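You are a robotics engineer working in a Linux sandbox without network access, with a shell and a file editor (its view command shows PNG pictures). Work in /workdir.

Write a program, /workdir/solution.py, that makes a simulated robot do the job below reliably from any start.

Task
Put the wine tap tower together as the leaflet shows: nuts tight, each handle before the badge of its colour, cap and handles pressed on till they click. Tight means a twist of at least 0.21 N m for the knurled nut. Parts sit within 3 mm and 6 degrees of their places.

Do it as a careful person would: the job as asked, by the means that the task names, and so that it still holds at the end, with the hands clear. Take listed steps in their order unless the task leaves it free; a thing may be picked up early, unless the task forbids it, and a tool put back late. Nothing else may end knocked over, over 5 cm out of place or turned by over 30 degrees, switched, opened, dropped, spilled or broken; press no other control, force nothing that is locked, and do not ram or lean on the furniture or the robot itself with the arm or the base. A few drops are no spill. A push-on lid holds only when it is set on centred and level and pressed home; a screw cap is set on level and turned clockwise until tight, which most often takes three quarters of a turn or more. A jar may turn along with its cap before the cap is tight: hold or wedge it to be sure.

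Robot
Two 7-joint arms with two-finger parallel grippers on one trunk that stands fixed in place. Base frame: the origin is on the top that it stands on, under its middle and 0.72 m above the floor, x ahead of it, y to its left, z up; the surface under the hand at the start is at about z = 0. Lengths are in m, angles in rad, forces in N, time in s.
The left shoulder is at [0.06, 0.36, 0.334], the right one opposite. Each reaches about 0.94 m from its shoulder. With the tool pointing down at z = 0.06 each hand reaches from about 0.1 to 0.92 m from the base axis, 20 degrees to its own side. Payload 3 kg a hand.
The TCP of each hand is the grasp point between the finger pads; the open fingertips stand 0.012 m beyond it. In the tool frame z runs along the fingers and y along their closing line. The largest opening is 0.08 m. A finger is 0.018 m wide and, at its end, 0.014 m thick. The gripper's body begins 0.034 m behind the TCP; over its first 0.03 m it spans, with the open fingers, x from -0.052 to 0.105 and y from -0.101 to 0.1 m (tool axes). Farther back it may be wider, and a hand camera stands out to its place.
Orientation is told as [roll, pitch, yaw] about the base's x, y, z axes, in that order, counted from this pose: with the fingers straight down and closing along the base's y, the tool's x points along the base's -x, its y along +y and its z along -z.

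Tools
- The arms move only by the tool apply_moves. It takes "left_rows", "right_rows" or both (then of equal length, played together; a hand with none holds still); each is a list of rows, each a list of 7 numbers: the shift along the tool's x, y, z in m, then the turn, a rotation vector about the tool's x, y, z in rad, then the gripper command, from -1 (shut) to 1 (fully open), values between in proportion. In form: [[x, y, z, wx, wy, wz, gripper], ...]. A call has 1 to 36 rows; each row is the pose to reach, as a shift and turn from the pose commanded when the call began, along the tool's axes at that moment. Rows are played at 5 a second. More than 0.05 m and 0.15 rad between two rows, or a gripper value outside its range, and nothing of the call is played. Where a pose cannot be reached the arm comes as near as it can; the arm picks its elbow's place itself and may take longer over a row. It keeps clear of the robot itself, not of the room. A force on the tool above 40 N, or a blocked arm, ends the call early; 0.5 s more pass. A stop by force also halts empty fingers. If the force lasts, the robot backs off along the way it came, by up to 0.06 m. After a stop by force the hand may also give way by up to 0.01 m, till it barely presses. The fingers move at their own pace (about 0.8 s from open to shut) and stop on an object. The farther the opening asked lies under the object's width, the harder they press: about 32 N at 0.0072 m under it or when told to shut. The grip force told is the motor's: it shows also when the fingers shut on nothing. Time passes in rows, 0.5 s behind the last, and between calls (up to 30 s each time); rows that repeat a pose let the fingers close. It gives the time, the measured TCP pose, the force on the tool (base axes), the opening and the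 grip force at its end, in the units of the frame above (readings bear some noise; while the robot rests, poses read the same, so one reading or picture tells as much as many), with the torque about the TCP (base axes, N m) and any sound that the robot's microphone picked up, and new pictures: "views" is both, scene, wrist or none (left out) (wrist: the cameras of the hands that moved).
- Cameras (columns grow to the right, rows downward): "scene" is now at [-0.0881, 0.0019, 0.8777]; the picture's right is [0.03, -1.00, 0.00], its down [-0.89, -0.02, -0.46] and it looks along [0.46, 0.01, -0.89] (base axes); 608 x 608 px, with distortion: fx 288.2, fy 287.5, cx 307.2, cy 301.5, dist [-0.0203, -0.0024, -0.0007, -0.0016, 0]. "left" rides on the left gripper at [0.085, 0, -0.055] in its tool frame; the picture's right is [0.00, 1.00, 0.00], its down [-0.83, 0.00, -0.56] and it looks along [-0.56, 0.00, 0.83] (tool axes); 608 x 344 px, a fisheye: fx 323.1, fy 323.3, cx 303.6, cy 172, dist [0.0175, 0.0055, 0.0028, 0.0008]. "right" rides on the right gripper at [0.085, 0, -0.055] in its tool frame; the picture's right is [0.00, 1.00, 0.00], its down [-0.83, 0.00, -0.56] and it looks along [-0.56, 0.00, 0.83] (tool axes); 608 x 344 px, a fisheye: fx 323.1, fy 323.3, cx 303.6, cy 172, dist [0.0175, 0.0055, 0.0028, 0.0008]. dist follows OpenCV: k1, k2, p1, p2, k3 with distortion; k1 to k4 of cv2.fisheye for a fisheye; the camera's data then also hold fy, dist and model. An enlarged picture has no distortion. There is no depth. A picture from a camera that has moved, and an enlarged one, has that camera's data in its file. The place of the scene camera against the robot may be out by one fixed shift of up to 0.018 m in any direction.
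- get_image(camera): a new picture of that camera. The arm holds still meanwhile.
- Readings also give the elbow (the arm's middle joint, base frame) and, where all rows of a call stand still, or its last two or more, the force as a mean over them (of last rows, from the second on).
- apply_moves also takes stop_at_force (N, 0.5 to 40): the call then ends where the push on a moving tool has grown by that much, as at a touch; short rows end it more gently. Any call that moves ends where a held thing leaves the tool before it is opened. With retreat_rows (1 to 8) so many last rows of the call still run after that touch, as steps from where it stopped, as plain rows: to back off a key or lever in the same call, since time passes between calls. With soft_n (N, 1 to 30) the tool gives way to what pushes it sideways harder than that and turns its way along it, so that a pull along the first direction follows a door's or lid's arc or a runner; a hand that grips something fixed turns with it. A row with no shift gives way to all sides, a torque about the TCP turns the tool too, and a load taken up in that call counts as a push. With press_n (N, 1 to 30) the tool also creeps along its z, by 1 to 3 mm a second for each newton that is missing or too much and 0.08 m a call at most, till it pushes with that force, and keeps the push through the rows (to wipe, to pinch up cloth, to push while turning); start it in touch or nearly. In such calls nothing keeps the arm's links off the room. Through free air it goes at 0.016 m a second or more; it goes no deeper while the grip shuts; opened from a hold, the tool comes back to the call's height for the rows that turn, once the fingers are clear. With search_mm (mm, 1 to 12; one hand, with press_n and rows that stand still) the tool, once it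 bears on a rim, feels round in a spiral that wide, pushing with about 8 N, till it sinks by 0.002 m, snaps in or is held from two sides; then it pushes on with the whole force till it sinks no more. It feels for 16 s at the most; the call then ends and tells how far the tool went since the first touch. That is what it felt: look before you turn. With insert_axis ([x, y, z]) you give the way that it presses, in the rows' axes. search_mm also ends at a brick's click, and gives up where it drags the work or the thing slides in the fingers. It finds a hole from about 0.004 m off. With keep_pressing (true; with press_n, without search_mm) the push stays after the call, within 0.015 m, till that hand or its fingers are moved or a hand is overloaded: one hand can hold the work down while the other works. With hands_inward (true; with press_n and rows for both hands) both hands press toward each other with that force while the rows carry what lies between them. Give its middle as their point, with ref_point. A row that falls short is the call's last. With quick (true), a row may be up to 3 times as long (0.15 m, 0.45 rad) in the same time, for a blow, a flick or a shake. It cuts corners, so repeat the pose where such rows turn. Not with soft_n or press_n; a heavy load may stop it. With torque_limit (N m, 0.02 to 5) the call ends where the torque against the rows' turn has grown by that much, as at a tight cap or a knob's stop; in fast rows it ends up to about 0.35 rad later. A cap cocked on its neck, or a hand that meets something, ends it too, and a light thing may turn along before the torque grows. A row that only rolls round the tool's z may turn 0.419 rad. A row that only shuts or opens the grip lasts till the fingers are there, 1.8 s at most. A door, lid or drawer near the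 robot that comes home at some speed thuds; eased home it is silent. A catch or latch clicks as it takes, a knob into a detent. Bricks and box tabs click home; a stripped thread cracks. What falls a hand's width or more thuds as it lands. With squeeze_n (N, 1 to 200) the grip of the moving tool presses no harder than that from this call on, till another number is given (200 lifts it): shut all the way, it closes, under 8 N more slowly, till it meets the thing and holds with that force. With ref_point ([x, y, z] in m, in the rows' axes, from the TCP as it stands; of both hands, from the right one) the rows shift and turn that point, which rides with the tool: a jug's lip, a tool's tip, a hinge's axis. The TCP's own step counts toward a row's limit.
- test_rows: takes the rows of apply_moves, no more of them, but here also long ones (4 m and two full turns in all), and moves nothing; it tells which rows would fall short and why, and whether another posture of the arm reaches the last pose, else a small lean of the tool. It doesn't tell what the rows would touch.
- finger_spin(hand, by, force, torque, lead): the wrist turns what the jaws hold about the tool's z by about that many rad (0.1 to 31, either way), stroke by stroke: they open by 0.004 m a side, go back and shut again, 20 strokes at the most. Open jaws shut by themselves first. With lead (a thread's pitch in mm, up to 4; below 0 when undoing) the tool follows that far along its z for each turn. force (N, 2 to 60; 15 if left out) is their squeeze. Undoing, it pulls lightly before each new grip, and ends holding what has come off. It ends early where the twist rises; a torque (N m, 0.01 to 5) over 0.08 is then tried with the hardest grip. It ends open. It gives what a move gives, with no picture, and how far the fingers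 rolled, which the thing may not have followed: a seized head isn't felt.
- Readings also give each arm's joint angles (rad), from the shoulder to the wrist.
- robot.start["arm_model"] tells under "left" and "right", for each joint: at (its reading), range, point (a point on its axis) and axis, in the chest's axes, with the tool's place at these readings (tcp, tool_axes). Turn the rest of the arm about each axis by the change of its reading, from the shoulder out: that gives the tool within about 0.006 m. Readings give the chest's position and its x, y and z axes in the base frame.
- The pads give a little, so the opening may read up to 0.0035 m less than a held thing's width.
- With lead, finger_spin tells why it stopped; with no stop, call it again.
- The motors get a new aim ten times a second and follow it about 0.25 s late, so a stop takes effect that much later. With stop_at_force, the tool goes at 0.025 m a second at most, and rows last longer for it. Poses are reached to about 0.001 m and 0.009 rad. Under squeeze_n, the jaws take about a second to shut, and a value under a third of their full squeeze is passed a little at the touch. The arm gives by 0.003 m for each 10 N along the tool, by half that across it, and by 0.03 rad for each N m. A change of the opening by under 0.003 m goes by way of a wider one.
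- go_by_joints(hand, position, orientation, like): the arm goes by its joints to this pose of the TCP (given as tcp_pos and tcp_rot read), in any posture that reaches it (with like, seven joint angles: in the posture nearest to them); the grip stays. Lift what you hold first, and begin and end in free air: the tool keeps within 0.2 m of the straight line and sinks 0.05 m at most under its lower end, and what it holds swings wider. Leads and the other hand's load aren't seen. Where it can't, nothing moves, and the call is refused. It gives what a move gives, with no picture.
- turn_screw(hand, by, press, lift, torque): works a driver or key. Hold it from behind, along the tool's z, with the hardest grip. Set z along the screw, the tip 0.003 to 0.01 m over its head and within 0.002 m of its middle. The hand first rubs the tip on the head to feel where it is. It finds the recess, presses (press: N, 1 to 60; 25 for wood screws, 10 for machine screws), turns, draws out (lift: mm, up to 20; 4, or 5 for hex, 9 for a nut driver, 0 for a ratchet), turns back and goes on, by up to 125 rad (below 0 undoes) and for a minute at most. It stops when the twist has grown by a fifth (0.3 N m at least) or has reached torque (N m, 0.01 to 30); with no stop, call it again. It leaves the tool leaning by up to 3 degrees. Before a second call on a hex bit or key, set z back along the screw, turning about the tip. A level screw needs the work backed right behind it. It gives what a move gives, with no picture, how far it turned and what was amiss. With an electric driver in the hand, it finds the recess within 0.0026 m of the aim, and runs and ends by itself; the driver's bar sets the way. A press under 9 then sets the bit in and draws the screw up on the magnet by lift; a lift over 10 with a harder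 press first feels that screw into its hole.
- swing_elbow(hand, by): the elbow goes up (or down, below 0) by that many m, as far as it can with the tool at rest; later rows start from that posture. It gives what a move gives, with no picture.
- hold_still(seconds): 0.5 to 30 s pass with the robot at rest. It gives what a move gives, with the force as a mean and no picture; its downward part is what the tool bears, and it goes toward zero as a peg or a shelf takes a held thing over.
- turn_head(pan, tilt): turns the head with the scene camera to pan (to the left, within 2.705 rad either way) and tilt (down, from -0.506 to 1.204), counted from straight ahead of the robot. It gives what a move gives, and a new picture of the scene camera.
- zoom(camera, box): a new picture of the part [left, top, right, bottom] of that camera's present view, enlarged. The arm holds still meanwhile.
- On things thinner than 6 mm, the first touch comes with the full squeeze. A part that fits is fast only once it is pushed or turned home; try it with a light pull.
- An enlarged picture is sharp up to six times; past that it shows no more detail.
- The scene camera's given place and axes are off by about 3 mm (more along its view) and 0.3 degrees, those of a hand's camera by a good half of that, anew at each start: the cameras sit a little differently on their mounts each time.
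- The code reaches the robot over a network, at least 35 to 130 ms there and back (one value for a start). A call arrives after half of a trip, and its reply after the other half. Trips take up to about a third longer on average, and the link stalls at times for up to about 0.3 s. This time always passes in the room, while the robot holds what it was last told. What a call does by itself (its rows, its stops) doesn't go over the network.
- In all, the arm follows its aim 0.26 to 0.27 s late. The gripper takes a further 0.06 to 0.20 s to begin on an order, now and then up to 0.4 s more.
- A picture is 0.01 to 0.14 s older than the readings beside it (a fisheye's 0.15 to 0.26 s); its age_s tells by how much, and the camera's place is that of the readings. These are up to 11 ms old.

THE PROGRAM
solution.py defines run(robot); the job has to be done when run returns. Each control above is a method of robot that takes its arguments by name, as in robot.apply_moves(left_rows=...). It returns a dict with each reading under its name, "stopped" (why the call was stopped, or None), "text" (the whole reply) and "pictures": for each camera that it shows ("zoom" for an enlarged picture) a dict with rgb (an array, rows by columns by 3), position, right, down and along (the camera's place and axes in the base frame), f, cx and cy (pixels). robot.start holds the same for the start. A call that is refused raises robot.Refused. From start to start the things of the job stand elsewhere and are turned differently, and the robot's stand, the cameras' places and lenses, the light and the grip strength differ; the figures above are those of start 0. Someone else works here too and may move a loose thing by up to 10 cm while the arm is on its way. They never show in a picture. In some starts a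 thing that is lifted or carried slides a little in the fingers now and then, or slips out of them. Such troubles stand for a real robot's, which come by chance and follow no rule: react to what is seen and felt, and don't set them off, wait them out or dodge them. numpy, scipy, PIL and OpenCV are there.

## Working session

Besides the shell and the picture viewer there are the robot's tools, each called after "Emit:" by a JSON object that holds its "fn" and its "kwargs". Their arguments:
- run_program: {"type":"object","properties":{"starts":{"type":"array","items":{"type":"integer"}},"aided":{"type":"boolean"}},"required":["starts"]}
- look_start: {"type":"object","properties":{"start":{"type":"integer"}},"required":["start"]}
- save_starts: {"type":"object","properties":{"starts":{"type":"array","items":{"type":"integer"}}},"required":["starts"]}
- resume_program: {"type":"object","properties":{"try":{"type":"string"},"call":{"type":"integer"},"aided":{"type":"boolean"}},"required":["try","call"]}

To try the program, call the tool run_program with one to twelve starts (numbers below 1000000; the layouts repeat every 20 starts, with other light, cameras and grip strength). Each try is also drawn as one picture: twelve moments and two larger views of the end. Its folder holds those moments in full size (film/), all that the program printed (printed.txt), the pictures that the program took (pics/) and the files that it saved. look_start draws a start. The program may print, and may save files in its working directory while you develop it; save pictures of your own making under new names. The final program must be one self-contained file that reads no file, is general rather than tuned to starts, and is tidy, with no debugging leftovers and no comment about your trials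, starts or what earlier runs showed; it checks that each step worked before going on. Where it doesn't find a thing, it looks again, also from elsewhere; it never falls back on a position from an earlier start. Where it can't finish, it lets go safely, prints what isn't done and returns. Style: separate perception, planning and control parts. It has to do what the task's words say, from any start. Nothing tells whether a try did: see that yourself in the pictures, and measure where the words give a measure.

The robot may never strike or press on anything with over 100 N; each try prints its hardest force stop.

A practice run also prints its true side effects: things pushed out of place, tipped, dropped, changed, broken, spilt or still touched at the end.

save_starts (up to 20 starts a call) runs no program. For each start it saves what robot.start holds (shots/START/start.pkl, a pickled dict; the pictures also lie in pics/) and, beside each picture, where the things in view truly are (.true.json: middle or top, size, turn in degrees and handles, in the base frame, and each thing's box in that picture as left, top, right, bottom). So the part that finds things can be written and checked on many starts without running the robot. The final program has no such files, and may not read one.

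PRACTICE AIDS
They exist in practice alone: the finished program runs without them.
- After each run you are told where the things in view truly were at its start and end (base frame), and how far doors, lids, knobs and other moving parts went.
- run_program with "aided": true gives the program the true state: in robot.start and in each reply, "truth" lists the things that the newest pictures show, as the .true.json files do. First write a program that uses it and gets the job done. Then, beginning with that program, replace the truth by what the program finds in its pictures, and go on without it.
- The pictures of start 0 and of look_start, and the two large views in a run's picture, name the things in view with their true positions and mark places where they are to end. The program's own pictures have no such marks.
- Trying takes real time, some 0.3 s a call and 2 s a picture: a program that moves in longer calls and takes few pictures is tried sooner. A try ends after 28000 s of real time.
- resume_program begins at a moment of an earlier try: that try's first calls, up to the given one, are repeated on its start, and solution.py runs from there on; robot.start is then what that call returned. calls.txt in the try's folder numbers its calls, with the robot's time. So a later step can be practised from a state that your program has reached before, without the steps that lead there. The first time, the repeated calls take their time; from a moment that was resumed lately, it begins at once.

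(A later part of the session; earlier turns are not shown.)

```bash
cd /workdir && for s in 7 3 13 5; do echo == $s; grep -E 'choose|miss' runs/026_start$s/printed.txt | cut -c1-170 | head -16; done; cat dev/kin.py | head -60
```

```text
== 7
[  90  138.2] choose right cap [ 0.402 -0.25   0.045  0.     0.2  ] cost 0.52 yaw 0.00 3.6s [ 0.  -0.4  0.1  2.5  0.1  1.5  0.1]
[ 114  183.3]    miss right [0.0, 0.6, -9.5] [-0. -0.] goal [0.434 0.05  0.308 0.005 0.197] rows 5 T 1.6 [0.33 0.15 0.48 1.97 0.08 1.18 0.77]
[ 118  185.3] choose right lever [0.344 0.345 0.059 0.    0.1  ] cost 0.47 yaw 0.00 6.1s [0.3 0.1 0.5 2.  0.1 1.2 0.8]
[ 147  234.1] choose right washer [0.264 0.345 0.032 0.    0.1  ] cost 0.57 yaw 0.00 4.0s [ 0.6  0.3  0.5  1.9 -0.1  1.1  1.1]
[ 163  263.6] choose right washer [0.302 0.359 0.023 0.    0.   ] cost 0.71 yaw 0.00 2.4s [-0.9  1.4  2.5  2.  -0.8  2.2  1.5]
== 3
[  86  142.0] choose left cap [ 0.401 -0.25   0.046 -0.4    0.2  ] cost 0.68 yaw -0.40 3.4s [-0.  -0.5  0.1  2.5  0.1  1.6  0. ]
[ 108  188.4]    miss left [-0.4, 0.2, -7.6] [0. 0.] goal [ 0.434  0.05   0.307 -0.396  0.202] rows 5 T 1.6 [ 0.22 -0.04  0.45  2.17  0.08  1.21  0.24]
[ 112  190.3] choose left lever [0.344 0.344 0.056 0.    0.1  ] cost 0.35 yaw 0.00 6.7s [ 0.2 -0.1  0.4  2.2  0.1  1.2  0.2]
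[ 138  233.2] choose left washer [0.265 0.397 0.032 0.4   0.5  ] cost 0.98 yaw 0.00 3.4s [ 0.2 -0.6  0.4  2.7  0.3  1.1  0.3]
[ 158  269.1] choose left nut [ 0.261 -0.187  0.031  0.    -0.2  ] cost 1.20 yaw 0.00 6.3s [ 0.2 -0.3  0.3  2.5  0.3  1.4  0.3]
[ 231  399.4] choose left lever [0.344 0.397 0.056 0.    0.1  ] cost 0.47 yaw 0.00 5.1s [ 0.2 -0.7  0.4  2.8  0.3  1.   1.3]
[ 254  441.1] choose left lever [0.344 0.449 0.056 0.    0.1  ] cost 0.61 yaw 0.00 3.9s [ 0.3 -0.4  0.4  2.6  0.3  1.   0.5]
[ 279  488.9] choose right lever [ 0.344  0.293  0.056 -0.8   -0.2  ] cost 1.55 yaw -0.80 2.9s [-0.1 -0.4 -0.2  1.5 -0.1  2.  -0.3]
[ 305  530.3] choose right washer [0.302 0.335 0.022 0.2   0.1  ] cost 0.85 yaw 0.20 4.0s [-1.6  0.5  2.5  2.6 -0.6  1.1  2.1]
[ 331  578.7] choose right washer [0.264 0.293 0.03  1.195 0.4  ] cost 1.04 yaw 0.60 5.9s [-0.9 -0.2  1.9  2.2  0.3  1.   0.6]
[ 340  596.3] choose right washer [0.264 0.292 0.031 0.8   0.1  ] cost 0.83 yaw 0.60 4.8s [-1.7 -1.1  2.8  1.1  0.3  1.4 -0.1]
== 13
[  63   95.2]    miss left [-5.0, -6.7, 3.2] [-0.002 -0.003] goal [0.4  0.48 0.68 0.   0.  ] rows 13 T 3.7 [-0.07 -0.42 -0.16  1.56 -0.08  2.   -0.25]
[  86  129.4] choose right cap [ 0.402 -0.25   0.046  0.     0.2  ] cost 0.52 yaw 0.00 4.0s [ 0.1 -0.4 -0.   2.5  0.   1.5  0.1]
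[ 113  178.6]    miss right [-0.7, 0.8, -7.7] [0. 0.] goal [0.435 0.05  0.308 0.011 0.195] rows 5 T 1.6 [0.46 0.14 0.34 1.96 0.1  1.19 0.75]
[ 117  180.4] choose right lever [0.344 0.344 0.059 0.    0.1  ] cost 0.47 yaw 0.00 5.7s [0.5 0.1 0.3 2.  0.1 1.2 0.7]
[ 136  219.6] choose left lever [0.343 0.396 0.058 0.    0.1  ] cost 0.70 yaw 0.00 4.2s [-0.  -0.4 -0.2  1.6 -0.1  2.  -0.3]
[ 164  266.4] choose left washer [0.265 0.343 0.034 0.    0.5  ] cost 0.83 yaw 0.00 3.3s [ 0.3 -0.6  0.2  2.7  0.2  1.1  0.4]
[ 186  299.7] choose left nut [ 0.243 -0.193  0.03  -0.6    0.1  ] cost 0.88 yaw -0.60 6.2s [ 0.3 -0.3  0.1  2.5  0.2  1.4  0.3]
[ 270  461.9] choose left lever [0.342 0.447 0.061 0.    0.1  ] cost 0.52 yaw 0.00 3.3s [ 0.2 -0.7  0.4  2.8  0.3  1.   0.9]
[ 302  512.9] choose right lever [ 0.344  0.292  0.058 -0.8   -0.2  ] cost 1.48 yaw -0.80 2.9s [ 0.4 -0.5 -0.4  1.6 -0.2  2.  -0.1]
== 5
[  86  131.5] choose right cap [ 0.402 -0.25   0.045  0.     0.2  ] cost 0.52 yaw 0.00 3.6s [ 0.1 -0.4 -0.   2.5  0.   1.5  0.1]
[ 108  172.6]    miss right [-1.1, -0.2, -8.1] [-0.002  0.007] goal [0.434 0.05  0.307 0.005 0.194] rows 5 T 1.7 [0.4  0.14 0.4  1.97 0.1  1.19 0.76]
[ 112  174.5] choose right lever [0.344 0.343 0.057 0.    0.1  ] cost 0.47 yaw 0.00 5.9s [0.4 0.1 0.4 2.  0.1 1.2 0.8]
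[ 141  217.8] choose right washer [0.264 0.292 0.029 0.8   0.1  ] cost 0.69 yaw 0.20 3.9s [ 0.6  0.3  0.5  1.9 -0.   1.1  1.1]
[ 175  277.5] choose left nut [ 0.248 -0.298  0.03  -0.4    0.   ] cost 1.47 yaw -0.40 6.2s [-0.1 -0.4 -0.2  1.6 -0.1  2.  -0.3]
[ 254  412.6] choose left lever [0.345 0.395 0.057 0.    0.1  ] cost 0.47 yaw 0.00 4.6s [-0.1 -0.8  0.7  2.8  0.6  1.1  1.1]
[ 280  465.5] choose left lever [0.345 0.448 0.056 0.    0.1  ] cost 0.61 yaw 0.00 3.1s [-0.1 -0.6  0.8  2.6  0.5  1.1  0.4]
[ 318  539.1] choose right lever [ 0.343  0.292  0.058 -0.6   -0.3  ] cost 1.69 yaw -0.60 8.1s [ 0.2 -0.4 -0.4  1.5 -0.2  2.  -0.2]
[ 419  742.0] choose right lever [ 0.345  0.29   0.058 -0.8   -0.3  ] cost 1.67 yaw -0.80 4.8s [ 0.9 -0.6 -0.6  1.5 -0.4  2.1  0.1]
[ 433  767.2]    miss right [-1.3, 0.2, -209.0] [0.001 0.001] goal [ 0.344  0.291  0.334 -0.8   -0.305] rows 8 T 1.6 [ 1.42  0.84 -0.26  1.36 -0.09  1.09  2.07]
import numpy as np
from scipy.spatial.transform import Rotation as Rot
def axrot(a,t):
    K=np.array([[0,-a[2],a[1]],[a[2],0,-a[0]],[-a[1],a[0],0]])
    return np.eye(3)+np.sin(t)*K+(1-np.cos(t))*K@K
class Kin:
    def __init__(s,m,chest=(0,0,0.334)):
        s.at=np.array(m['at']);s.rng=np.array(m['range']);s.pt=np.array(m['point'])+chest
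        s.ax=np.array(m['axis']);s.ax/=np.linalg.norm(s.ax,axis=1)[:,None]
        s.tcp=np.array(m['tcp'])+chest;s.R=np.array(m['tool_axes']).T
    def fk(s,q):
        R=np.eye(3);t=np.zeros(3);P=[];A=[]
        for i in range(7):
            P.append(R@s.pt[i]+t);A.append(R@s.ax[i])
            r=axrot(s.ax[i],q[i]-s.at[i]); t=t+R@(s.pt[i]-r@s.pt[i]); R=R@r
        return R@s.tcp+t,R@s.R,np.array(P),np.array(A)
    def ik(s,p,R,q0,it=80,margin=0.0):
        q=np.array(q0,float)
        for _ in range(it):
            x,Rx,P,A=s.fk(q)
            e=np.r_[p-x,0.3*Rot.from_matrix(R@Rx.T).as_rotvec()]
            if np.linalg.norm(e)<1e-5: break
            J=np.vstack([np.cross(A,x-P).T,0.3*A.T])
            free=np.ones(7,bool)
            for _ in range(3):
                Jf=J*free
                dq=Jf.T@np.linalg.solve(Jf@Jf.T+1e-4*np.eye(6),e)
                bad=((q<=s.rng[:,0]+margin+1e-9)&(dq<0))|((q>=s.rng[:,1]-margin-1e-9)&(dq>0))
                if not bad.any():break
                free&=~bad
            q=np.clip(q+dq*min(1,0.3/(abs(dq).max()+1e-9)),s.rng[:,0]+margin,s.rng[:,1]-margin)
        return q,np.linalg.norm(e)
```

View /workdir/runs/026_start7/film.png

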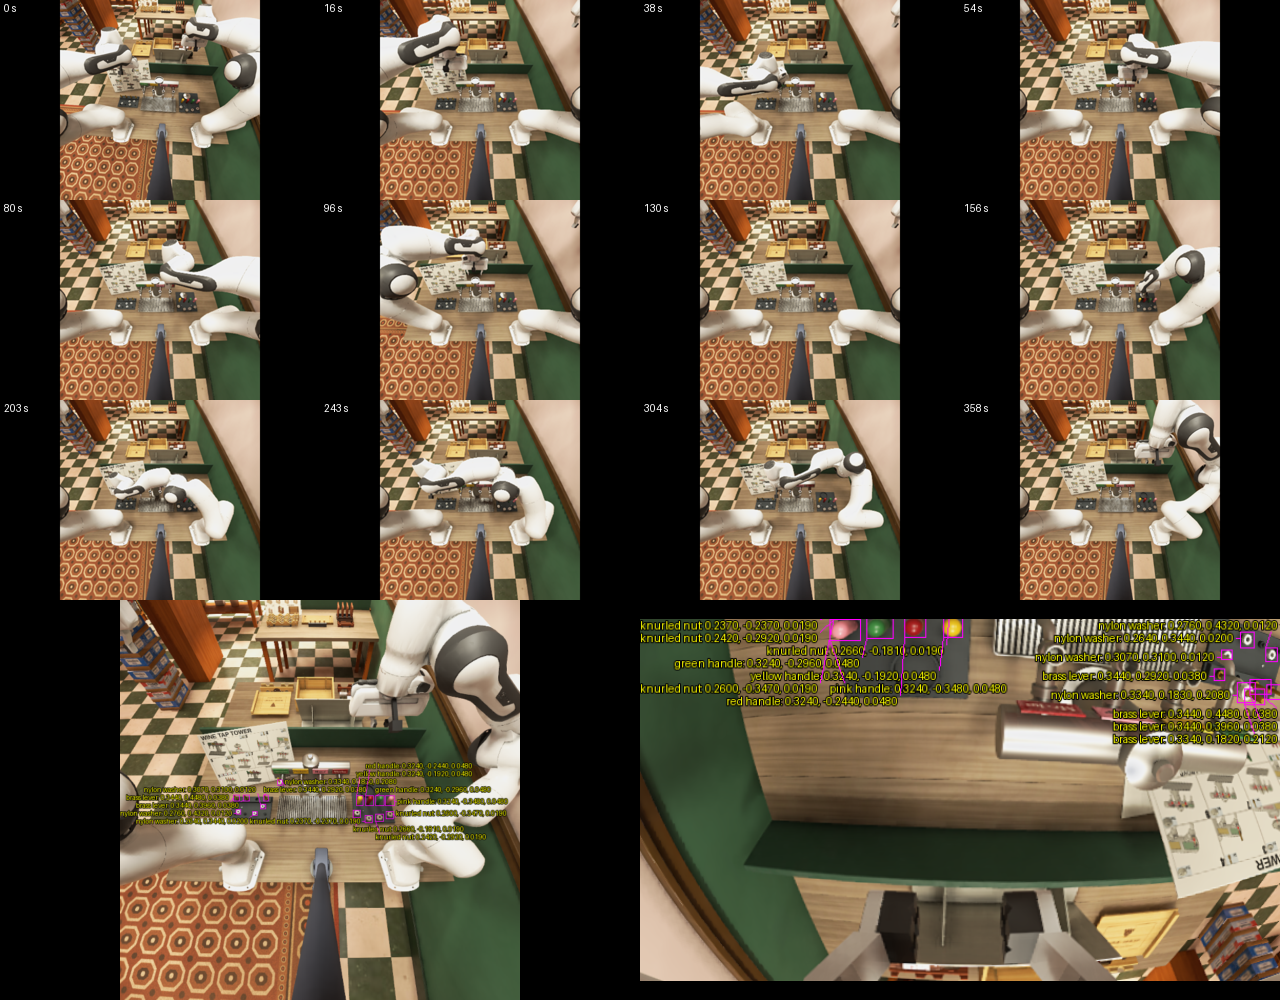

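```bash
cd /workdir && python3 - <<'E'
import pickle,numpy as np
np.set_printoptions(precision=3,suppress=True,linewidth=160)
s=pickle.load(open('shots/0/start.pkl','rb'))
for h in ('left','right'):
    m=s['arm_model'][h]
    print(h,'at',np.array(m['at']),'range',np.array(m['range']).tolist())
    print(np.c_[np.array(m['point']),np.array(m['axis'])])
from PIL import Image
import glob
fs=[sorted(glob.glob('runs/026_start7/film/*'))[i] for i in (2,3,8,9)]
o=Image.new('RGB',(1600,1000))
for i,f in enumerate(fs):
    o.paste(Image.open(f).crop((120,20,520,270)).resize((800,500),Image.LANCZOS),(i%2*800,i//2*500))
o.save('/tmp/m.png')
E
```

```text
left at [ 0.101 -0.184  0.058  2.169  0.012  1.156  0.153] range [[-2.86234, 2.86234], [-1.72788, 1.72788], [-2.86234, 2.86234], [0.10472, 3.03687], [-2.86234, 2.86234], [-0.57596, 3.12414], [-3.64774, 2.07694]]
[[ 0.06   0.36   0.     0.     0.    -1.   ]
 [ 0.06   0.36   0.     0.101  0.995  0.   ]
 [ 0.002  0.366  0.311  0.182 -0.018 -0.983]
 [ 0.083  0.353  0.326  0.157  0.988  0.011]
 [ 0.463  0.293  0.247 -0.905  0.139  0.403]
 [ 0.463  0.293  0.247  0.152  0.988  0.   ]
 [ 0.549  0.28   0.14   0.     0.     1.   ]]
right at [ 0.26   0.167  0.094  1.648 -0.016  1.327  0.357] range [[-2.86234, 2.86234], [-1.72788, 1.72788], [-2.86234, 2.86234], [0.10472, 3.03687], [-2.86234, 2.86234], [-0.57596, 3.12414], [-3.64774, 2.07694]]
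[[ 0.06  -0.36   0.     0.     0.     1.   ]
 [ 0.06  -0.36   0.    -0.257  0.966  0.   ]
 [ 0.111 -0.346  0.312  0.161  0.043  0.986]
 [ 0.187 -0.318  0.298 -0.346  0.938  0.016]
 [ 0.555 -0.182  0.285  0.909  0.339 -0.241]
 [ 0.555 -0.182  0.285 -0.349  0.937  0.   ]
 [ 0.638 -0.151  0.178 -0.     0.    -1.   ]]
```

View /tmp/m.png

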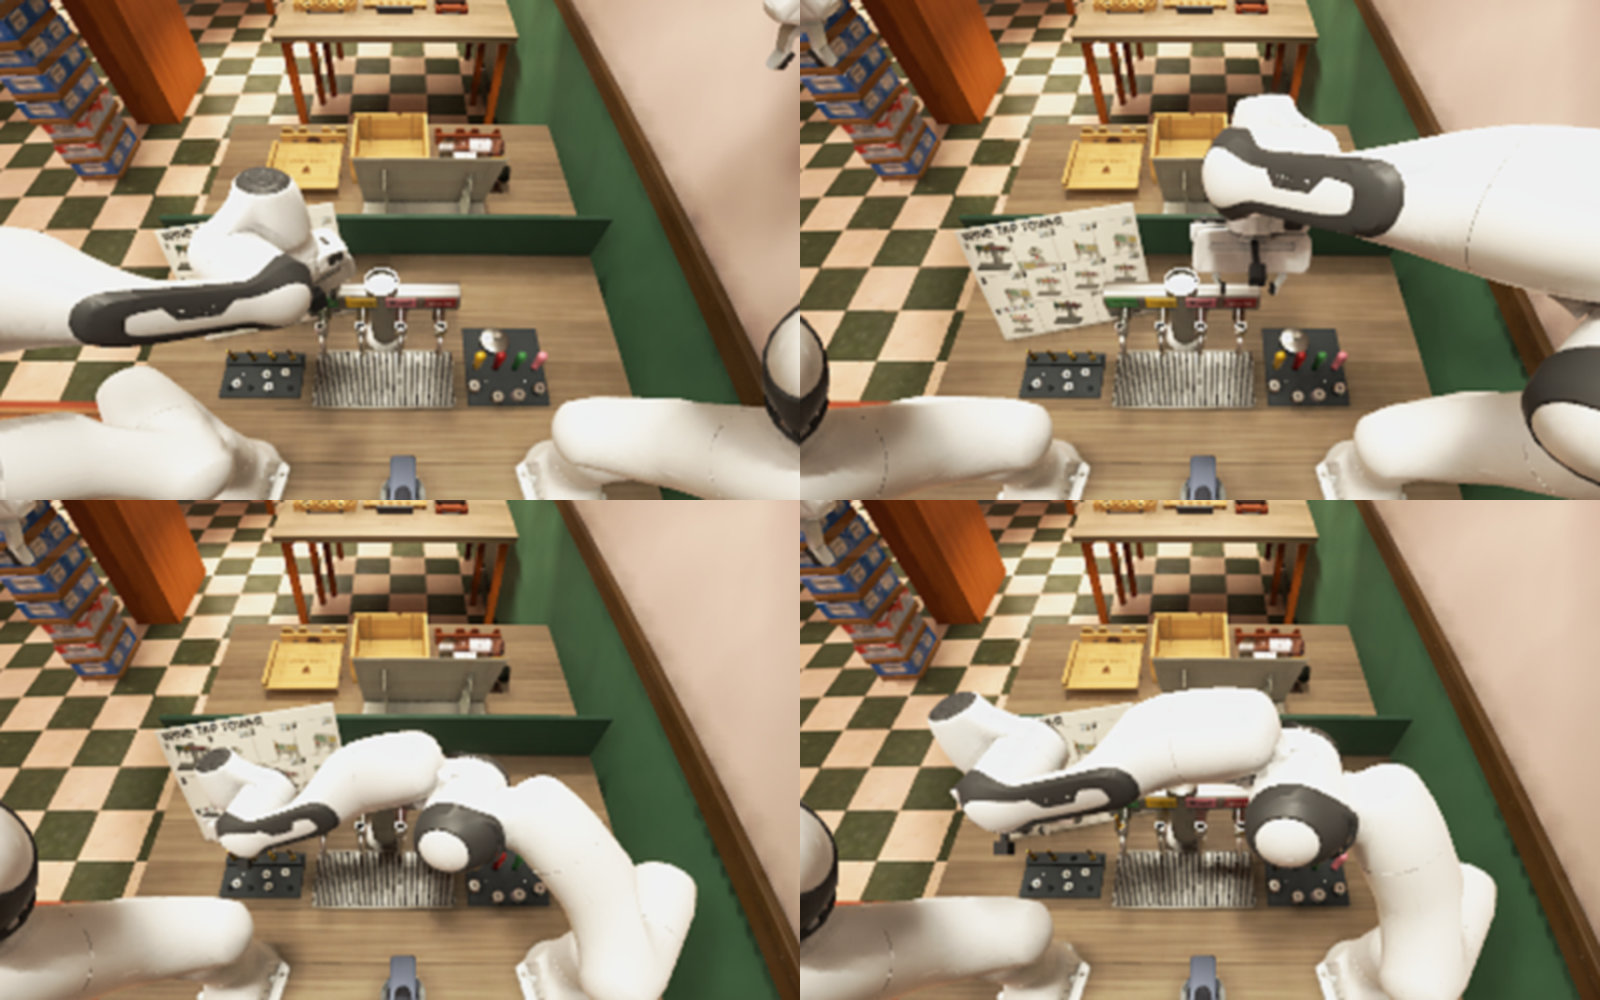

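```bash
cd /workdir; ls; ls src dev; wc -l src/*; cat src/a_models.py
```

```text
__pycache__
dev
mont.py
pics
runs
shots
solution.py
src
start0
dev:
base.py
build.sh
e1.py
e10.py
e11.py
e12.py
e13.py
e14.py
e15.py
e2.py
e3.py
e4.py
e5.py
e6.py
e7.py
e8.py
e9.py
hook.py
kin.py
kv.py
mk.sh
pv.py
ring.py

src:
a_models.py
b_vision.py
c_find.py
d_plan.py
e_ctrl.py
f_job.py
  254 src/a_models.py
  240 src/b_vision.py
  194 src/c_find.py
  305 src/d_plan.py
  138 src/e_ctrl.py
  429 src/f_job.py
 1560 total
"""Puts the wine tap tower together in the order of its leaflet.

The file has five parts: models of the things, perception, planning, control and the job.
Lengths are in metres, profiles of round things in millimetres.
"""
import math
from dataclasses import dataclass, field, replace

import cv2
import numpy as np
from scipy.ndimage import gaussian_filter1d
from scipy.optimize import least_squares, linear_sum_assignment
from scipy.spatial import cKDTree
from scipy.spatial.transform import Rotation

UP = np.array([0.0, 0.0, 1.0])


class Trouble(Exception):
    """A step did not work out."""


def unit(vector):
    return vector / np.linalg.norm(vector, axis=-1, keepdims=True)


def turn(rotation_vector):
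    return Rotation.from_rotvec(rotation_vector).as_matrix()


def frame_along(axis):
    """Some right-handed axes, as columns, whose z is the given axis."""
    x = unit(np.cross(np.eye(3)[np.argmin(np.abs(axis))], axis))
    return np.stack([x, np.cross(axis, x), axis], axis=1)


def span(reach, step):
    count = int(round(reach / step))
    return np.arange(-count, count + 1) * step


def grid(*axes):
    return np.stack(np.meshgrid(*axes, indexing="ij"), axis=-1).reshape(-1, len(axes))


def level_gap(a, b):
    return math.hypot(a[0] - b[0], a[1] - b[1])


# ======================================================================================
# Models of the things
# ======================================================================================

def circle(radius, height, angles):
    return np.stack([radius * np.cos(angles), radius * np.sin(angles), np.full_like(angles, height)], axis=1)


def skin(profile, spacing):
    """Points all over the surface that a profile sweeps round the z axis."""
    rings = []
    for corner, side in zip(profile, np.roll(profile, -1, axis=0) - profile):
        for share in np.arange(0, 1, spacing / np.linalg.norm(side)):
            radius, height = corner + share * side
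            count = max(1, math.ceil(2 * math.pi * radius / spacing))
            rings.append(circle(radius, height, np.arange(count) * 2 * math.pi / count))
    return np.concatenate(rings)


class Shape:
    """A turned body. Its profile (radius, height) runs from the foot outward, up and back in."""

    CELL = 0.0002
    SPACING = 0.0012

    def __init__(self, profile, creases):
        """creases: the corners of the profile that show as a line even inside the silhouette."""
        self.profile = np.array(profile, float) / 1000
        self.creases = creases
        self.radius, self.height = self.profile.max(axis=0)
        self.sides = np.roll(self.profile, -1, axis=0) - self.profile
        self.normals = unit(self.sides[:, ::-1] * [1, -1])
        section = np.zeros((round(self.height / self.CELL) + 2, round(self.radius / self.CELL) + 2), np.uint8)
        cv2.fillPoly(section, [np.round(self.profile / self.CELL).astype(np.int32)], 1)
        self.section = cv2.erode(section, np.ones((3, 3), np.uint8)).astype(bool)
        cloud = np.random.default_rng(0).uniform([-self.radius, -self.radius, 0], [self.radius, self.radius, self.height], (4000, 3))
        self.core = cloud[self.contains(cloud)][:60]
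        self.skin = skin(self.profile, max(0.003, self.radius / 6))

    def contains(self, points):
        row = np.round(points[..., 2] / self.CELL).astype(int)
        column = np.round(np.hypot(points[..., 0], points[..., 1]) / self.CELL).astype(int)
        within = (row >= 0) & (row < self.section.shape[0]) & (column < self.section.shape[1])
        return within & self.section[row * within, column * within]

    def outline(self, eye):
        """The points of the lines that an eye sees on the body, and the lines' directions there."""
        distance, bearing = math.hypot(eye[0], eye[1]) + 1e-9, math.atan2(eye[1], eye[0])
        points, tangents = [], []
        for index, (radius, height) in enumerate(self.profile):
            side, normal = self.sides[index], self.normals[index]
            if radius > 0:
                count = math.ceil(2 * math.pi * radius / self.SPACING)
                angles = np.arange(count) * 2 * math.pi / count
                sight = np.stack([distance * np.cos(angles - bearing) - radius, np.full(count, eye[2] - height)], axis=1)
                before, after = sight @ self.normals[index - 1] > 0, sight @ normal > 0
                angles = angles[before | after if index in self.creases else before ^ after]
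                points.append(circle(radius, height, angles))
                tangents.append(circle(1.0, 0.0, angles + math.pi / 2))
            if abs(normal[0]) > 1e-6 and radius + abs(side[0]) > 0:
                cosine = (radius - normal[1] * (eye[2] - height) / normal[0]) / distance
                count = round(np.linalg.norm(side) / self.SPACING)
                if abs(cosine) < 1 and count:
                    along = self.profile[index] + (np.arange(count)[:, None] + 0.5) / count * side
                    for angle in (bearing + math.acos(cosine), bearing - math.acos(cosine)):
                        plane = np.array([[math.cos(angle), math.sin(angle), 0], UP])
                        points.append(along @ plane)
                        tangents.append(np.tile(unit(side) @ plane, (count, 1)))
        points, tangents = np.concatenate(points), np.concatenate(tangents)
        steps = np.geomspace(0.0008, self.height + 2 * self.radius, 40)
        hidden = self.contains(points[:, None] + unit(eye - points)[:, None] * steps[:, None]).any(axis=1)
        return points[~hidden], tangents[~hidden]


class Rim:
    """The flat, ring-shaped end of a tube; its foot is the middle of that ring."""

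    height = 0.0

    def __init__(self, *radii):
        self.radius = max(radii) / 1000
        angles = np.linspace(0, 2 * math.pi, 60, endpoint=False)
        self.lines = (np.concatenate([circle(radius / 1000, 0.0, angles) for radius in radii]),
                      np.concatenate([circle(1.0, 0.0, angles + math.pi / 2) for _ in radii]))
        self.core = circle(np.mean(radii) / 1000, 0.0, angles[::3])

    def outline(self, _eye):
        return self.lines


@dataclass(frozen=True, eq=False)
class Kind:
    name: str
    shape: Shape
    colour: str
    grip_height: float = 0.0    # where along its axis the pads take it
    grip_width: float = 0.0
    seat: float = 0.0           # the height of its foot over the rim that it is put on
    sunk: float = 0.0           # how much of its foot its holder hides
    bore: float = 0.0           # the height at which its hole for the lever begins
    clicks: bool = False


COLOURS = ("green", "yellow", "pink", "red")
LEVER = Kind("lever", Shape([(0, 0), (5.8, 0), (7.5, 2), (7.5, 9), (6.7, 10.3), (6.7, 12.7), (7.4, 14), (7.4, 22), (4.15, 22),
                             (4.15, 57.4), (3, 59), (0, 59)], creases=(7, 10)),
             "brass", grip_height=0.048, grip_width=0.008, seat=-0.022, sunk=0.015)
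WASHER = Kind("washer", Shape([(5.4, 0), (9.7, 0), (10.15, 0.5), (10.15, 7.5), (9.7, 8), (5.4, 8), (4.6, 7.2), (4.6, 0.8)],
                              creases=(3, 4, 5, 6)),
              "white", grip_height=0.004, grip_width=0.020)
NUT = Kind("nut", Shape([(11.3, 0), (15, 0), (16, 1), (16, 19), (13, 22), (4.95, 22), (4.95, 19), (11.3, 19)], creases=(0, 4, 5)),
           "steel", grip_height=0.021, grip_width=0.0315, seat=-0.003, bore=0.019)
CAP = Kind("cap", Shape([(0, 0), (32, 0), (34.4, 3), (34.4, 11), (39, 11), (39, 14), (26, 20), (12, 21.6), (7, 22), (7, 25),
                         (11.9, 27.8), (11.9, 39), (9, 42), (0, 42)], creases=(5, 12)),
           "steel", grip_height=0.035, grip_width=0.024, seat=-0.011, sunk=0.012, clicks=True)
HANDLE_SHAPE = Shape([(0, 0), (8.85, 0), (8.85, 9), (8.85, 20), (11, 42), (12.15, 60), (12.65, 69), (11.35, 75.3), (6.4, 79), (0, 80)],
                     creases=())
HANDLES = {colour: Kind(f"{colour} handle", HANDLE_SHAPE, colour, grip_height=0.065, grip_width=0.0245, seat=0.017,
                        sunk=0.010, clicks=True) for colour in COLOURS}
KINDS = (CAP, LEVER, WASHER, NUT, *HANDLES.values())
TAP = Kind("tap", Rim(11.0, 8.93), "steel")
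COLUMN = Kind("column", Rim(38.0, 35.0), "steel")

TAP_HEIGHT, TAP_SPACING = 0.204, 0.088
COLUMN_HEIGHT, COLUMN_SETBACK = 0.232, 0.100
BADGE_HEIGHT, BADGE_SETBACK = 0.211, 0.056
TRAY_HEIGHT = 0.008
THREAD_LEAD, THREAD_LENGTH = 0.002, 0.006


@dataclass(eq=False)
class Body:
    """A thing of some kind at some place."""
    kind: Kind
    foot: np.ndarray
    axis: np.ndarray = field(default_factory=UP.copy)
    sunk: float = 0.0
    score: float = 0.0

    def at(self, height):
        return self.foot + height * self.axis

    @property
    def middle(self):
        return self.at(self.kind.shape.height / 2)

    @property
    def tip(self):
        return self.at(self.kind.shape.height)

    @property
    def tilt(self):
        return math.acos(np.clip(self.axis[2], -1, 1))

    def place(self, points):
        return self.foot + points @ frame_along(self.axis).T

    def hides(self, eye, points):
        steps = np.arange(0.0005, 0.07, 0.001)[:, None]
        return self.kind.shape.contains((points[:, None] + unit(eye - points)[:, None] * steps - self.foot) @ frame_along(self.axis)).any(axis=1)

    def moved(self, shift, rotation=np.eye(3), pivot=np.zeros(3)):
        return replace(self, foot=pivot + shift + rotation @ (self.foot - pivot), axis=rotation @ self.axis)


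@dataclass
class Tower:
    taps: list          # from left to right
    column: Body
    colours: list       # of the badge behind each tap

    @property
    def axes(self):
        """Columns: toward its back, toward its left, up."""
        left = unit((self.taps[0].foot - self.taps[-1].foot) * [1, 1, 0])
        return np.stack([np.cross(left, UP), left, UP], axis=1)


# A pose of a hand is [x, y, z, yaw, pitch]. Its fingers always close along a level line, and a
# pitch above zero raises its camera.

def tool_axes(pose):
    cy, sy, cp, sp = math.cos(pose[3]), math.sin(pose[3]), math.cos(pose[4]), math.sin(pose[4])
    return np.array([[-cy * cp, -sy, -cy * sp], [-sy * cp, cy, -sy * sp], [sp, 0, -cp]])


def shifted(pose, shift):
    return pose + [*shift, 0, 0]


def hand_blocks(opening):
    """The half of the hand with y above zero, in tool axes: lower corners and upper corners. The finger comes first."""
    inner = opening / 2
    blocks = np.array([[(-0.009, inner, -0.007), (0.009, inner + 0.014, 0.012)],
                       [(-0.010, inner + 0.005, -0.016), (0.010, inner + 0.021, -0.007)],
                       [(-0.011, inner + 0.002, -0.034), (0.011, inner + 0.026, -0.016)],
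                       [(-0.022, 0, -0.050), (0.022, 0.106, -0.031)],
                       [(-0.033, 0, -0.106), (0.033, 0.106, -0.050)],
                       [(-0.055, 0, -0.084), (-0.029, 0.019, -0.039)],
                       [(0.069, 0, -0.084), (0.111, 0.016, -0.042)],
                       [(0.028, 0, -0.097), (0.080, 0.010, -0.058)],
                       [(-0.048, 0, -0.150), (0.048, 0.092, -0.106)]])
    return blocks[:, 0], blocks[:, 1]
```

```bash
cd /workdir; cat src/d_plan.py
```

```text
# ======================================================================================
# Planning
# ======================================================================================

def tube(start, end, radius, spacing=0.006):
    length = np.linalg.norm(end - start)
    profile = np.array([(0, 0), (radius, 0), (radius, length), (0, length)])
    return start + skin(profile, spacing) @ frame_along(unit(end - start)).T


def block(origin, axes, low, high, spacing=0.006):
    lines = [np.linspace(a, b, math.ceil((b - a) / spacing) + 1) for a, b in zip(low, high)]
    return origin + grid(*lines) @ axes.T


class World:
    """What is known of the room: the points of all fixed things, the loose parts and the mounted ones."""

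    GIVE = 0.003        # flat supports count as this much lower, since the fingertips must come close to them

    def __init__(self, shoulders):
        self.fixtures = [tube(shoulder * [1, 1, 0], shoulder + 0.07 * UP, 0.085, 0.015) for shoulder in shoulders]
        self.loose, self.mounted = [], []

    def add_tower(self, tower):
        axes = tower.axes
        back, left = axes[:, 0], axes[:, 1]
        for tap in tower.taps:
            rim = tap.foot
            self.fixtures += [tube(rim - 0.015 * UP, rim, 0.011, 0.004), tube(rim - 0.05 * UP, rim - 0.012 * UP, 0.015),
                              tube(rim - 0.027 * UP, rim - 0.027 * UP + 0.07 * back, 0.016),
                              block(rim, axes, (-0.041, -0.008, -0.078), (-0.024, 0.008, -0.035)),
                              block(rim, axes, (-0.030, -0.008, -0.050), (-0.010, 0.008, -0.028)),
                              block(rim, axes, (0.052, -0.037, -0.012), (0.060, 0.037, 0.025))]
        top = tower.column.foot
        base, bar = top * [1, 1, 0], top - 0.054 * UP
        self.fixtures += [tube(base, top, 0.038, 0.008), tube(bar - 0.176 * left, bar + 0.176 * left, 0.034, 0.008),
                          tube(base, base + 0.005 * UP, 0.056, 0.008),
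                          block(base, axes, (-0.222, -0.182, 0.018 - self.GIVE), (-0.060, 0.182, 0.018 - self.GIVE), 0.008)]

    def add_holders(self, tower):
        """The trays, which are where the parts stand in them. Behind the levers the leaflet leans back on its stand."""
        standing = [part for part in self.loose if part.tilt < 0.1]
        levers = [part.foot * [1, 1, 0] for part in standing if part.kind is LEVER]
        handles = [part.foot * [1, 1, 0] for part in standing if part.kind.shape is HANDLE_SHAPE]
        plate = TRAY_HEIGHT - self.GIVE
        axes = row_axes(levers, tower.axes)
        for spot in levers:
            peg = spot - 0.080 * axes[:, 0]
            self.fixtures += [block(spot, axes, (-0.104, -0.026, plate), (0.024, 0.026, plate)),
                              block(spot, axes, (-0.015, -0.026, 0.016), (0.015, 0.026, 0.022), 0.005),
                              tube(peg + TRAY_HEIGHT * UP, peg + (0.016 - self.GIVE / 2) * UP, 0.0078, 0.003),
                              tube(peg + 0.016 * UP, peg + 0.024 * UP, 0.004, 0.003)]
        if levers:
            slope = turn(0.53 * axes[:, 1]) @ axes
            self.fixtures.append(block(np.mean(levers, axis=0) + 0.036 * axes[:, 0], slope, (0, -0.2, 0), (0, 0.3, 0.3), 0.012))
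        axes = row_axes(handles, tower.axes)
        for spot in handles:
            self.fixtures += [block(spot, axes, (-0.104, -0.026, plate), (0.124, 0.026, plate)),
                              tube(spot + TRAY_HEIGHT * UP, spot + 0.022 * UP, 0.012, 0.004)]
        self.fixtures += [tube(part.foot, part.foot + 0.009 * UP, 0.041) for part in standing if part.kind is CAP]

    def obstacles(self, without=None):
        bodies = [body for body in self.loose + self.mounted if body is not without]
        return cKDTree(np.concatenate(self.fixtures + [body.place(body.kind.shape.skin) for body in bodies]))


def row_axes(spots, usual):
    """Back, left and up of a row of holders."""
    if len(spots) < 2:
        return usual
    left = np.linalg.svd(np.array(spots) - np.mean(spots, axis=0))[2][0]
    left = left * np.sign(left @ usual[:, 1])
    return np.stack([np.cross(left, UP), left, UP], axis=1)


def to_hand(body, position, axes):
    return replace(body, foot=(body.foot - position) @ axes, axis=body.axis @ axes, sunk=0.0)


def from_hand(load, position, axes):
    return replace(load, foot=position + axes @ load.foot, axis=axes @ load.axis)


def upright_pose(load, foot, yaw):
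    """The pose of the hand in which its load stands upright with its foot there."""
    pose = np.array([0, 0, 0, yaw, math.atan2(load.axis[0], -load.axis[2])])
    return shifted(pose, foot - tool_axes(pose) @ load.foot)


def between(start, end, step, angle=0.13):
    """Poses from start (left out) to end, no farther apart than that."""
    count = max(1, math.ceil(np.linalg.norm(end[:3] - start[:3]) / step), math.ceil(np.linalg.norm(end[3:] - start[3:]) / angle))
    return list(np.linspace(start, end, count + 1)[1:])


class Reach:
    """What one arm can reach, and how near it comes to things."""

    UPPER_ARM, FOREARM, HAND, OFFSET = 0.327, 0.393, 0.207, 0.088
    CORNERS = grid([0, 1], [0, 1], [0, 1])[:, None]

    def __init__(self, model, chest):
        self.shoulder = np.array(model["point"][1]) + chest
        self.roll_range = model["range"][6]

    def wrist(self, pose):
        """The end of the hand's axis, and the wrist's joint, which stands off from it toward the shoulder."""
        along = tool_axes(pose)[:, 2]
        end = pose[:3] - self.HAND * along
        aside = self.shoulder - end
        return end, end + self.OFFSET * unit(aside - (aside @ along) * along)

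    def ease(self, pose):
        """How far the pose is from the limits of the arm; below zero it is out of reach."""
        way = self.wrist(pose)[1] - self.shoulder
        stretch, roll = np.linalg.norm(way), pose[3] - math.atan2(way[1], way[0])
        return min(stretch - 0.205, 0.70 - stretch, 0.1 * (roll - self.roll_range[0] - 0.1), 0.1 * (self.roll_range[1] - 0.1 - roll))

    def yaws(self):
        return np.round(np.mean(self.roll_range), 1) + span(3.6, 0.2)

    def clearance(self, pose, opening, obstacles, load=None):
        """The least distance of hand, wrist, forearm and load from the obstacles and the table; 0.04 at most."""
        axes = tool_axes(pose)
        low, high = hand_blocks(opening)
        end, wrist = self.wrist(pose)
        forearm = self.forearm(wrist)
        balls = np.array([end, end + 0.04 * axes[:, 2], wrist, wrist + 0.1 * forearm, wrist + 0.2 * forearm])
        gap = min(0.04, np.minimum(obstacles.query(balls, distance_upper_bound=0.11)[0], balls[:, 2]).min() - 0.065,
                  pose[2] + ((low + self.CORNERS * (high - low)) @ axes[2]).min() + World.GIVE)
        local = (obstacles.data - pose[:3]) @ axes
        local = local[(np.abs(local[:, 1]) < 0.146) & (np.abs(local[:, 0] - 0.02) < 0.13) & (np.abs(local[:, 2] + 0.035) < 0.155)]
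        if not len(local):
            return gap
        if load is not None:
            heights = (local - load.middle) @ load.axis
            radii = np.linalg.norm(local - load.middle - heights[:, None] * load.axis, axis=1)
            gap = min(gap, np.hypot(np.maximum(np.abs(heights) - load.kind.shape.height / 2, 0),
                                    np.maximum(radii - load.kind.shape.radius, 0)).min())
        local[:, 1] = np.abs(local[:, 1])
        outside = np.maximum(np.maximum(low[:, None] - local, local - high[:, None]), 0)
        return min(gap, math.sqrt(np.einsum("bnk,bnk->bn", outside, outside).min()))

    def forearm(self, wrist):
        """The direction from the wrist to a raised elbow."""
        distance = np.linalg.norm(self.shoulder - wrist)
        toward = (self.shoulder - wrist) / distance
        cosine = np.clip((distance ** 2 + self.FOREARM ** 2 - self.UPPER_ARM ** 2) / (2 * distance * self.FOREARM), -1, 1)
        return cosine * toward + math.sqrt(1 - cosine ** 2) * unit(UP - toward[2] * toward)

    def route(self, start, goal, opening, obstacles, load=None):
        """A way aside, up, across and down, as a list of (pose, length of a row on the way there); None if there is none."""
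        known = {}

        def room(pose):
            key = tuple(np.round(pose, 4))
            if key not in known:
                known[key] = self.clearance(pose, opening, obstacles, load) if self.ease(pose) > least_ease else -1.0
            return known[key]

        def leg_room(a, b, margin):
            least = room(a)
            for pose in between(a, b, 0.01, 0.1):
                near_ends = min(room(end) - 0.0015 + 0.15 * np.linalg.norm(pose[:3] - end[:3]) for end in (start, goal))
                if room(pose) < max(min(margin, near_ends), 1e-4 if room(start) > 0.001 else 0.0):
                    return None
                least = min(least, room(pose))
            return least

        def climb(end, height, margin):
            if end[2] >= height:
                return [end]
            for shift in ASIDE:
                way = [end, end + shift, shifted(end + shift, (height - end[2]) * UP)]
                if all(leg_room(a, b, margin) is not None for a, b in zip(way, way[1:])):
                    return way
            return None

        least_ease = min(0.0, self.ease(start) - 0.003)
        if room(goal) <= 0:
            return None
        for margin in (0.018, 0.010, 0.004):
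            for height in np.arange(min(start[2], goal[2], 0.45), 0.48, 0.03):
                up = climb(start, height, margin)
                down = up and climb(goal, height, margin)
                if down and leg_room(up[-1], down[-1], margin) is not None:
                    way = up + down[::-1]
                    return [(b, float(np.clip(1.6 * min(room(pose) for pose in [a, *between(a, b, 0.01, 0.1)]), 0.012, 0.044)))
                            for a, b in zip(way, way[1:]) if np.abs(b - a).max() > 1e-6] or [(goal, 0.012)]
        return None


ASIDE = [np.zeros(5)] + [np.array([*(distance * heading), 0, pitch]) for distance, pitch in ((0.035, 0), (0.07, 0), (0.07, 0.3))
                         for heading in headings(8, math.pi / 2)]


@dataclass
class Seat:
    """Where a part belongs: the place of its foot, the middle of the rim or tip that it meets first, and how deep it is hidden."""
    kind: Kind
    foot: np.ndarray
    mouth: np.ndarray
    sunk: float = 0.0

    @property
    def body(self):
        return Body(self.kind, self.foot, sunk=self.sunk)

    def way_in(self):
        """Places of the part's foot: well over the mouth, close over it, just past it, and home."""
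        return self.mouth + 0.028 * UP, self.mouth + 0.005 * UP, self.mouth - (self.kind.bore + 0.003) * UP, self.foot

    def holds(self, part):
        return part.foot[2] > self.foot[2] - 0.005 and level_gap(part.foot, self.foot) < 0.01


@dataclass
class Transfer:
    """How one hand takes a part and puts it in its seat."""
    hand: str
    part: Body
    grasp: np.ndarray
    above: np.ndarray
    cost: float
    seat_yaw: float = 0.0


def opening_for(kind):
    return kind.grip_width + (0.007 if kind is WASHER else 0.011)


def grasp_pose(part, yaw, pitch):
    """The pads go round the part's grip, but their tips stay above what it rests on."""
    pose = np.array([*part.at(part.kind.grip_height), yaw, pitch])
    pose[:3] -= 0.002 * tool_axes(pose)[:, 2]
    tips = pose[2] - 0.012 * math.cos(pitch) - 0.009 * abs(math.sin(pitch))
    pose[2] += max(0.0, lowest(part) + 0.001 - tips)
    return pose


def grasps(part, hand, reach, obstacles):
    """The ways for this hand to take the part."""
    opening, top = opening_for(part.kind), part.place(part.kind.shape.skin)[:, 2].max()
    square = math.atan2(part.axis[1], part.axis[0])
    yaws = reach.yaws() if part.tilt < 0.1 or part.tilt > 3.0 else square + (math.pi * np.arange(-2, 3)[:, None] + span(0.3, 0.1)).ravel()
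    for yaw, pitch in grid(yaws, np.arange(-4, 8) / 10):
        pose = grasp_pose(part, yaw, pitch)
        above = shifted(pose, max(0.036, top + 0.026 - pose[2]) * UP)
        load = to_hand(part, pose[:3], tool_axes(pose))
        lean, skew = math.atan2(load.axis[0], -load.axis[2]), abs(load.axis[1])
        ease = min(reach.ease(pose), reach.ease(above))
        if ease < 0 or skew > 0.16 or abs(lean) > 1.25:
            continue
        room = reach.clearance(pose, opening, obstacles)
        if room > 0.0008:
            room = min(room, *(reach.clearance(step, opening, obstacles) for step in between(pose, above, 0.012)))
        if room > 0.0008:
            cost = (abs(lean - 0.15) + 0.3 * abs(pitch) + 0.15 * abs(yaw) + 4 * skew + 250 * max(0.0, 0.004 - room)
                    + 40 * max(0.0, 0.010 - room) + 30 * max(0.0, 0.015 - ease))
            yield Transfer(hand, part, pose, above, cost)


def seat_yaws(load, seat, reach, obstacles, near):
    """The yaws with which the hand can put its load in the seat and let go, the best first."""
    options = []
    for yaw in [near, *reach.yaws()]:
        poses = [upright_pose(load, foot, yaw) for foot in seat.way_in()]
        ease = min(reach.ease(pose) for pose in poses)
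        if ease > 0:
            room = min(reach.clearance(pose, opening_for(seat.kind), obstacles) for pose in poses)
            if room > 0.0008:
                options.append((0.1 * abs(yaw - near) + 0.1 * abs(yaw) + 100 * max(0.0, 0.008 - room) + 30 * max(0.0, 0.015 - ease), yaw))
    return [yaw for _, yaw in sorted(options)]


def stroke_range(place, opening, reach, obstacles):
    """The widest sweep of yaws, from high to low, through which the upright hand is free to turn there."""
    sweeps, run = [], []
    for yaw in np.mean(reach.roll_range) + span(3.6, 0.1):
        pose = np.array([*place, yaw, 0.0])
        free = reach.ease(pose) > 0.015 and reach.clearance(pose, opening, obstacles) > 0.004
        run = [*run[-29:], yaw] if free else []
        if len(run) > 5:
            sweeps.append((len(run), -abs(np.mean(run) - np.mean(reach.roll_range) / 2), run[-1], run[0]))
    if not sweeps:
        raise Trouble("there is no room to turn the nut")
    return max(sweeps)[2:]


def vantages(target, reach, obstacles, mount):
    """Poses, each well apart from those before, from which the hand's camera looks down on the target."""
    eyes = []
    for distance, height in ((0.05, 0.41), (0.12, 0.41), (0.2, 0.38)):
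        for heading in headings(8, math.pi / 2)[[2, 6, 0, 4, 1, 7, 3, 5]]:
            eye = target * [1, 1, 0] + distance * heading + height * UP
            pose = np.array([0, 0, 0, 0, 0.47 + math.atan2(eye[0] - target[0], height)])
            pose[:3] = eye - tool_axes(pose) @ mount
            sight = np.linspace(eye, target + 0.25 * (eye - target), 30)
            if (all(np.linalg.norm(eye - other) > 0.06 for other in eyes) and reach.ease(pose) > 0.005
                    and reach.clearance(pose, 0.08, obstacles) > 0.02 and obstacles.query(sight)[0].min() > 0.012):
                eyes.append(eye)
                yield pose
```

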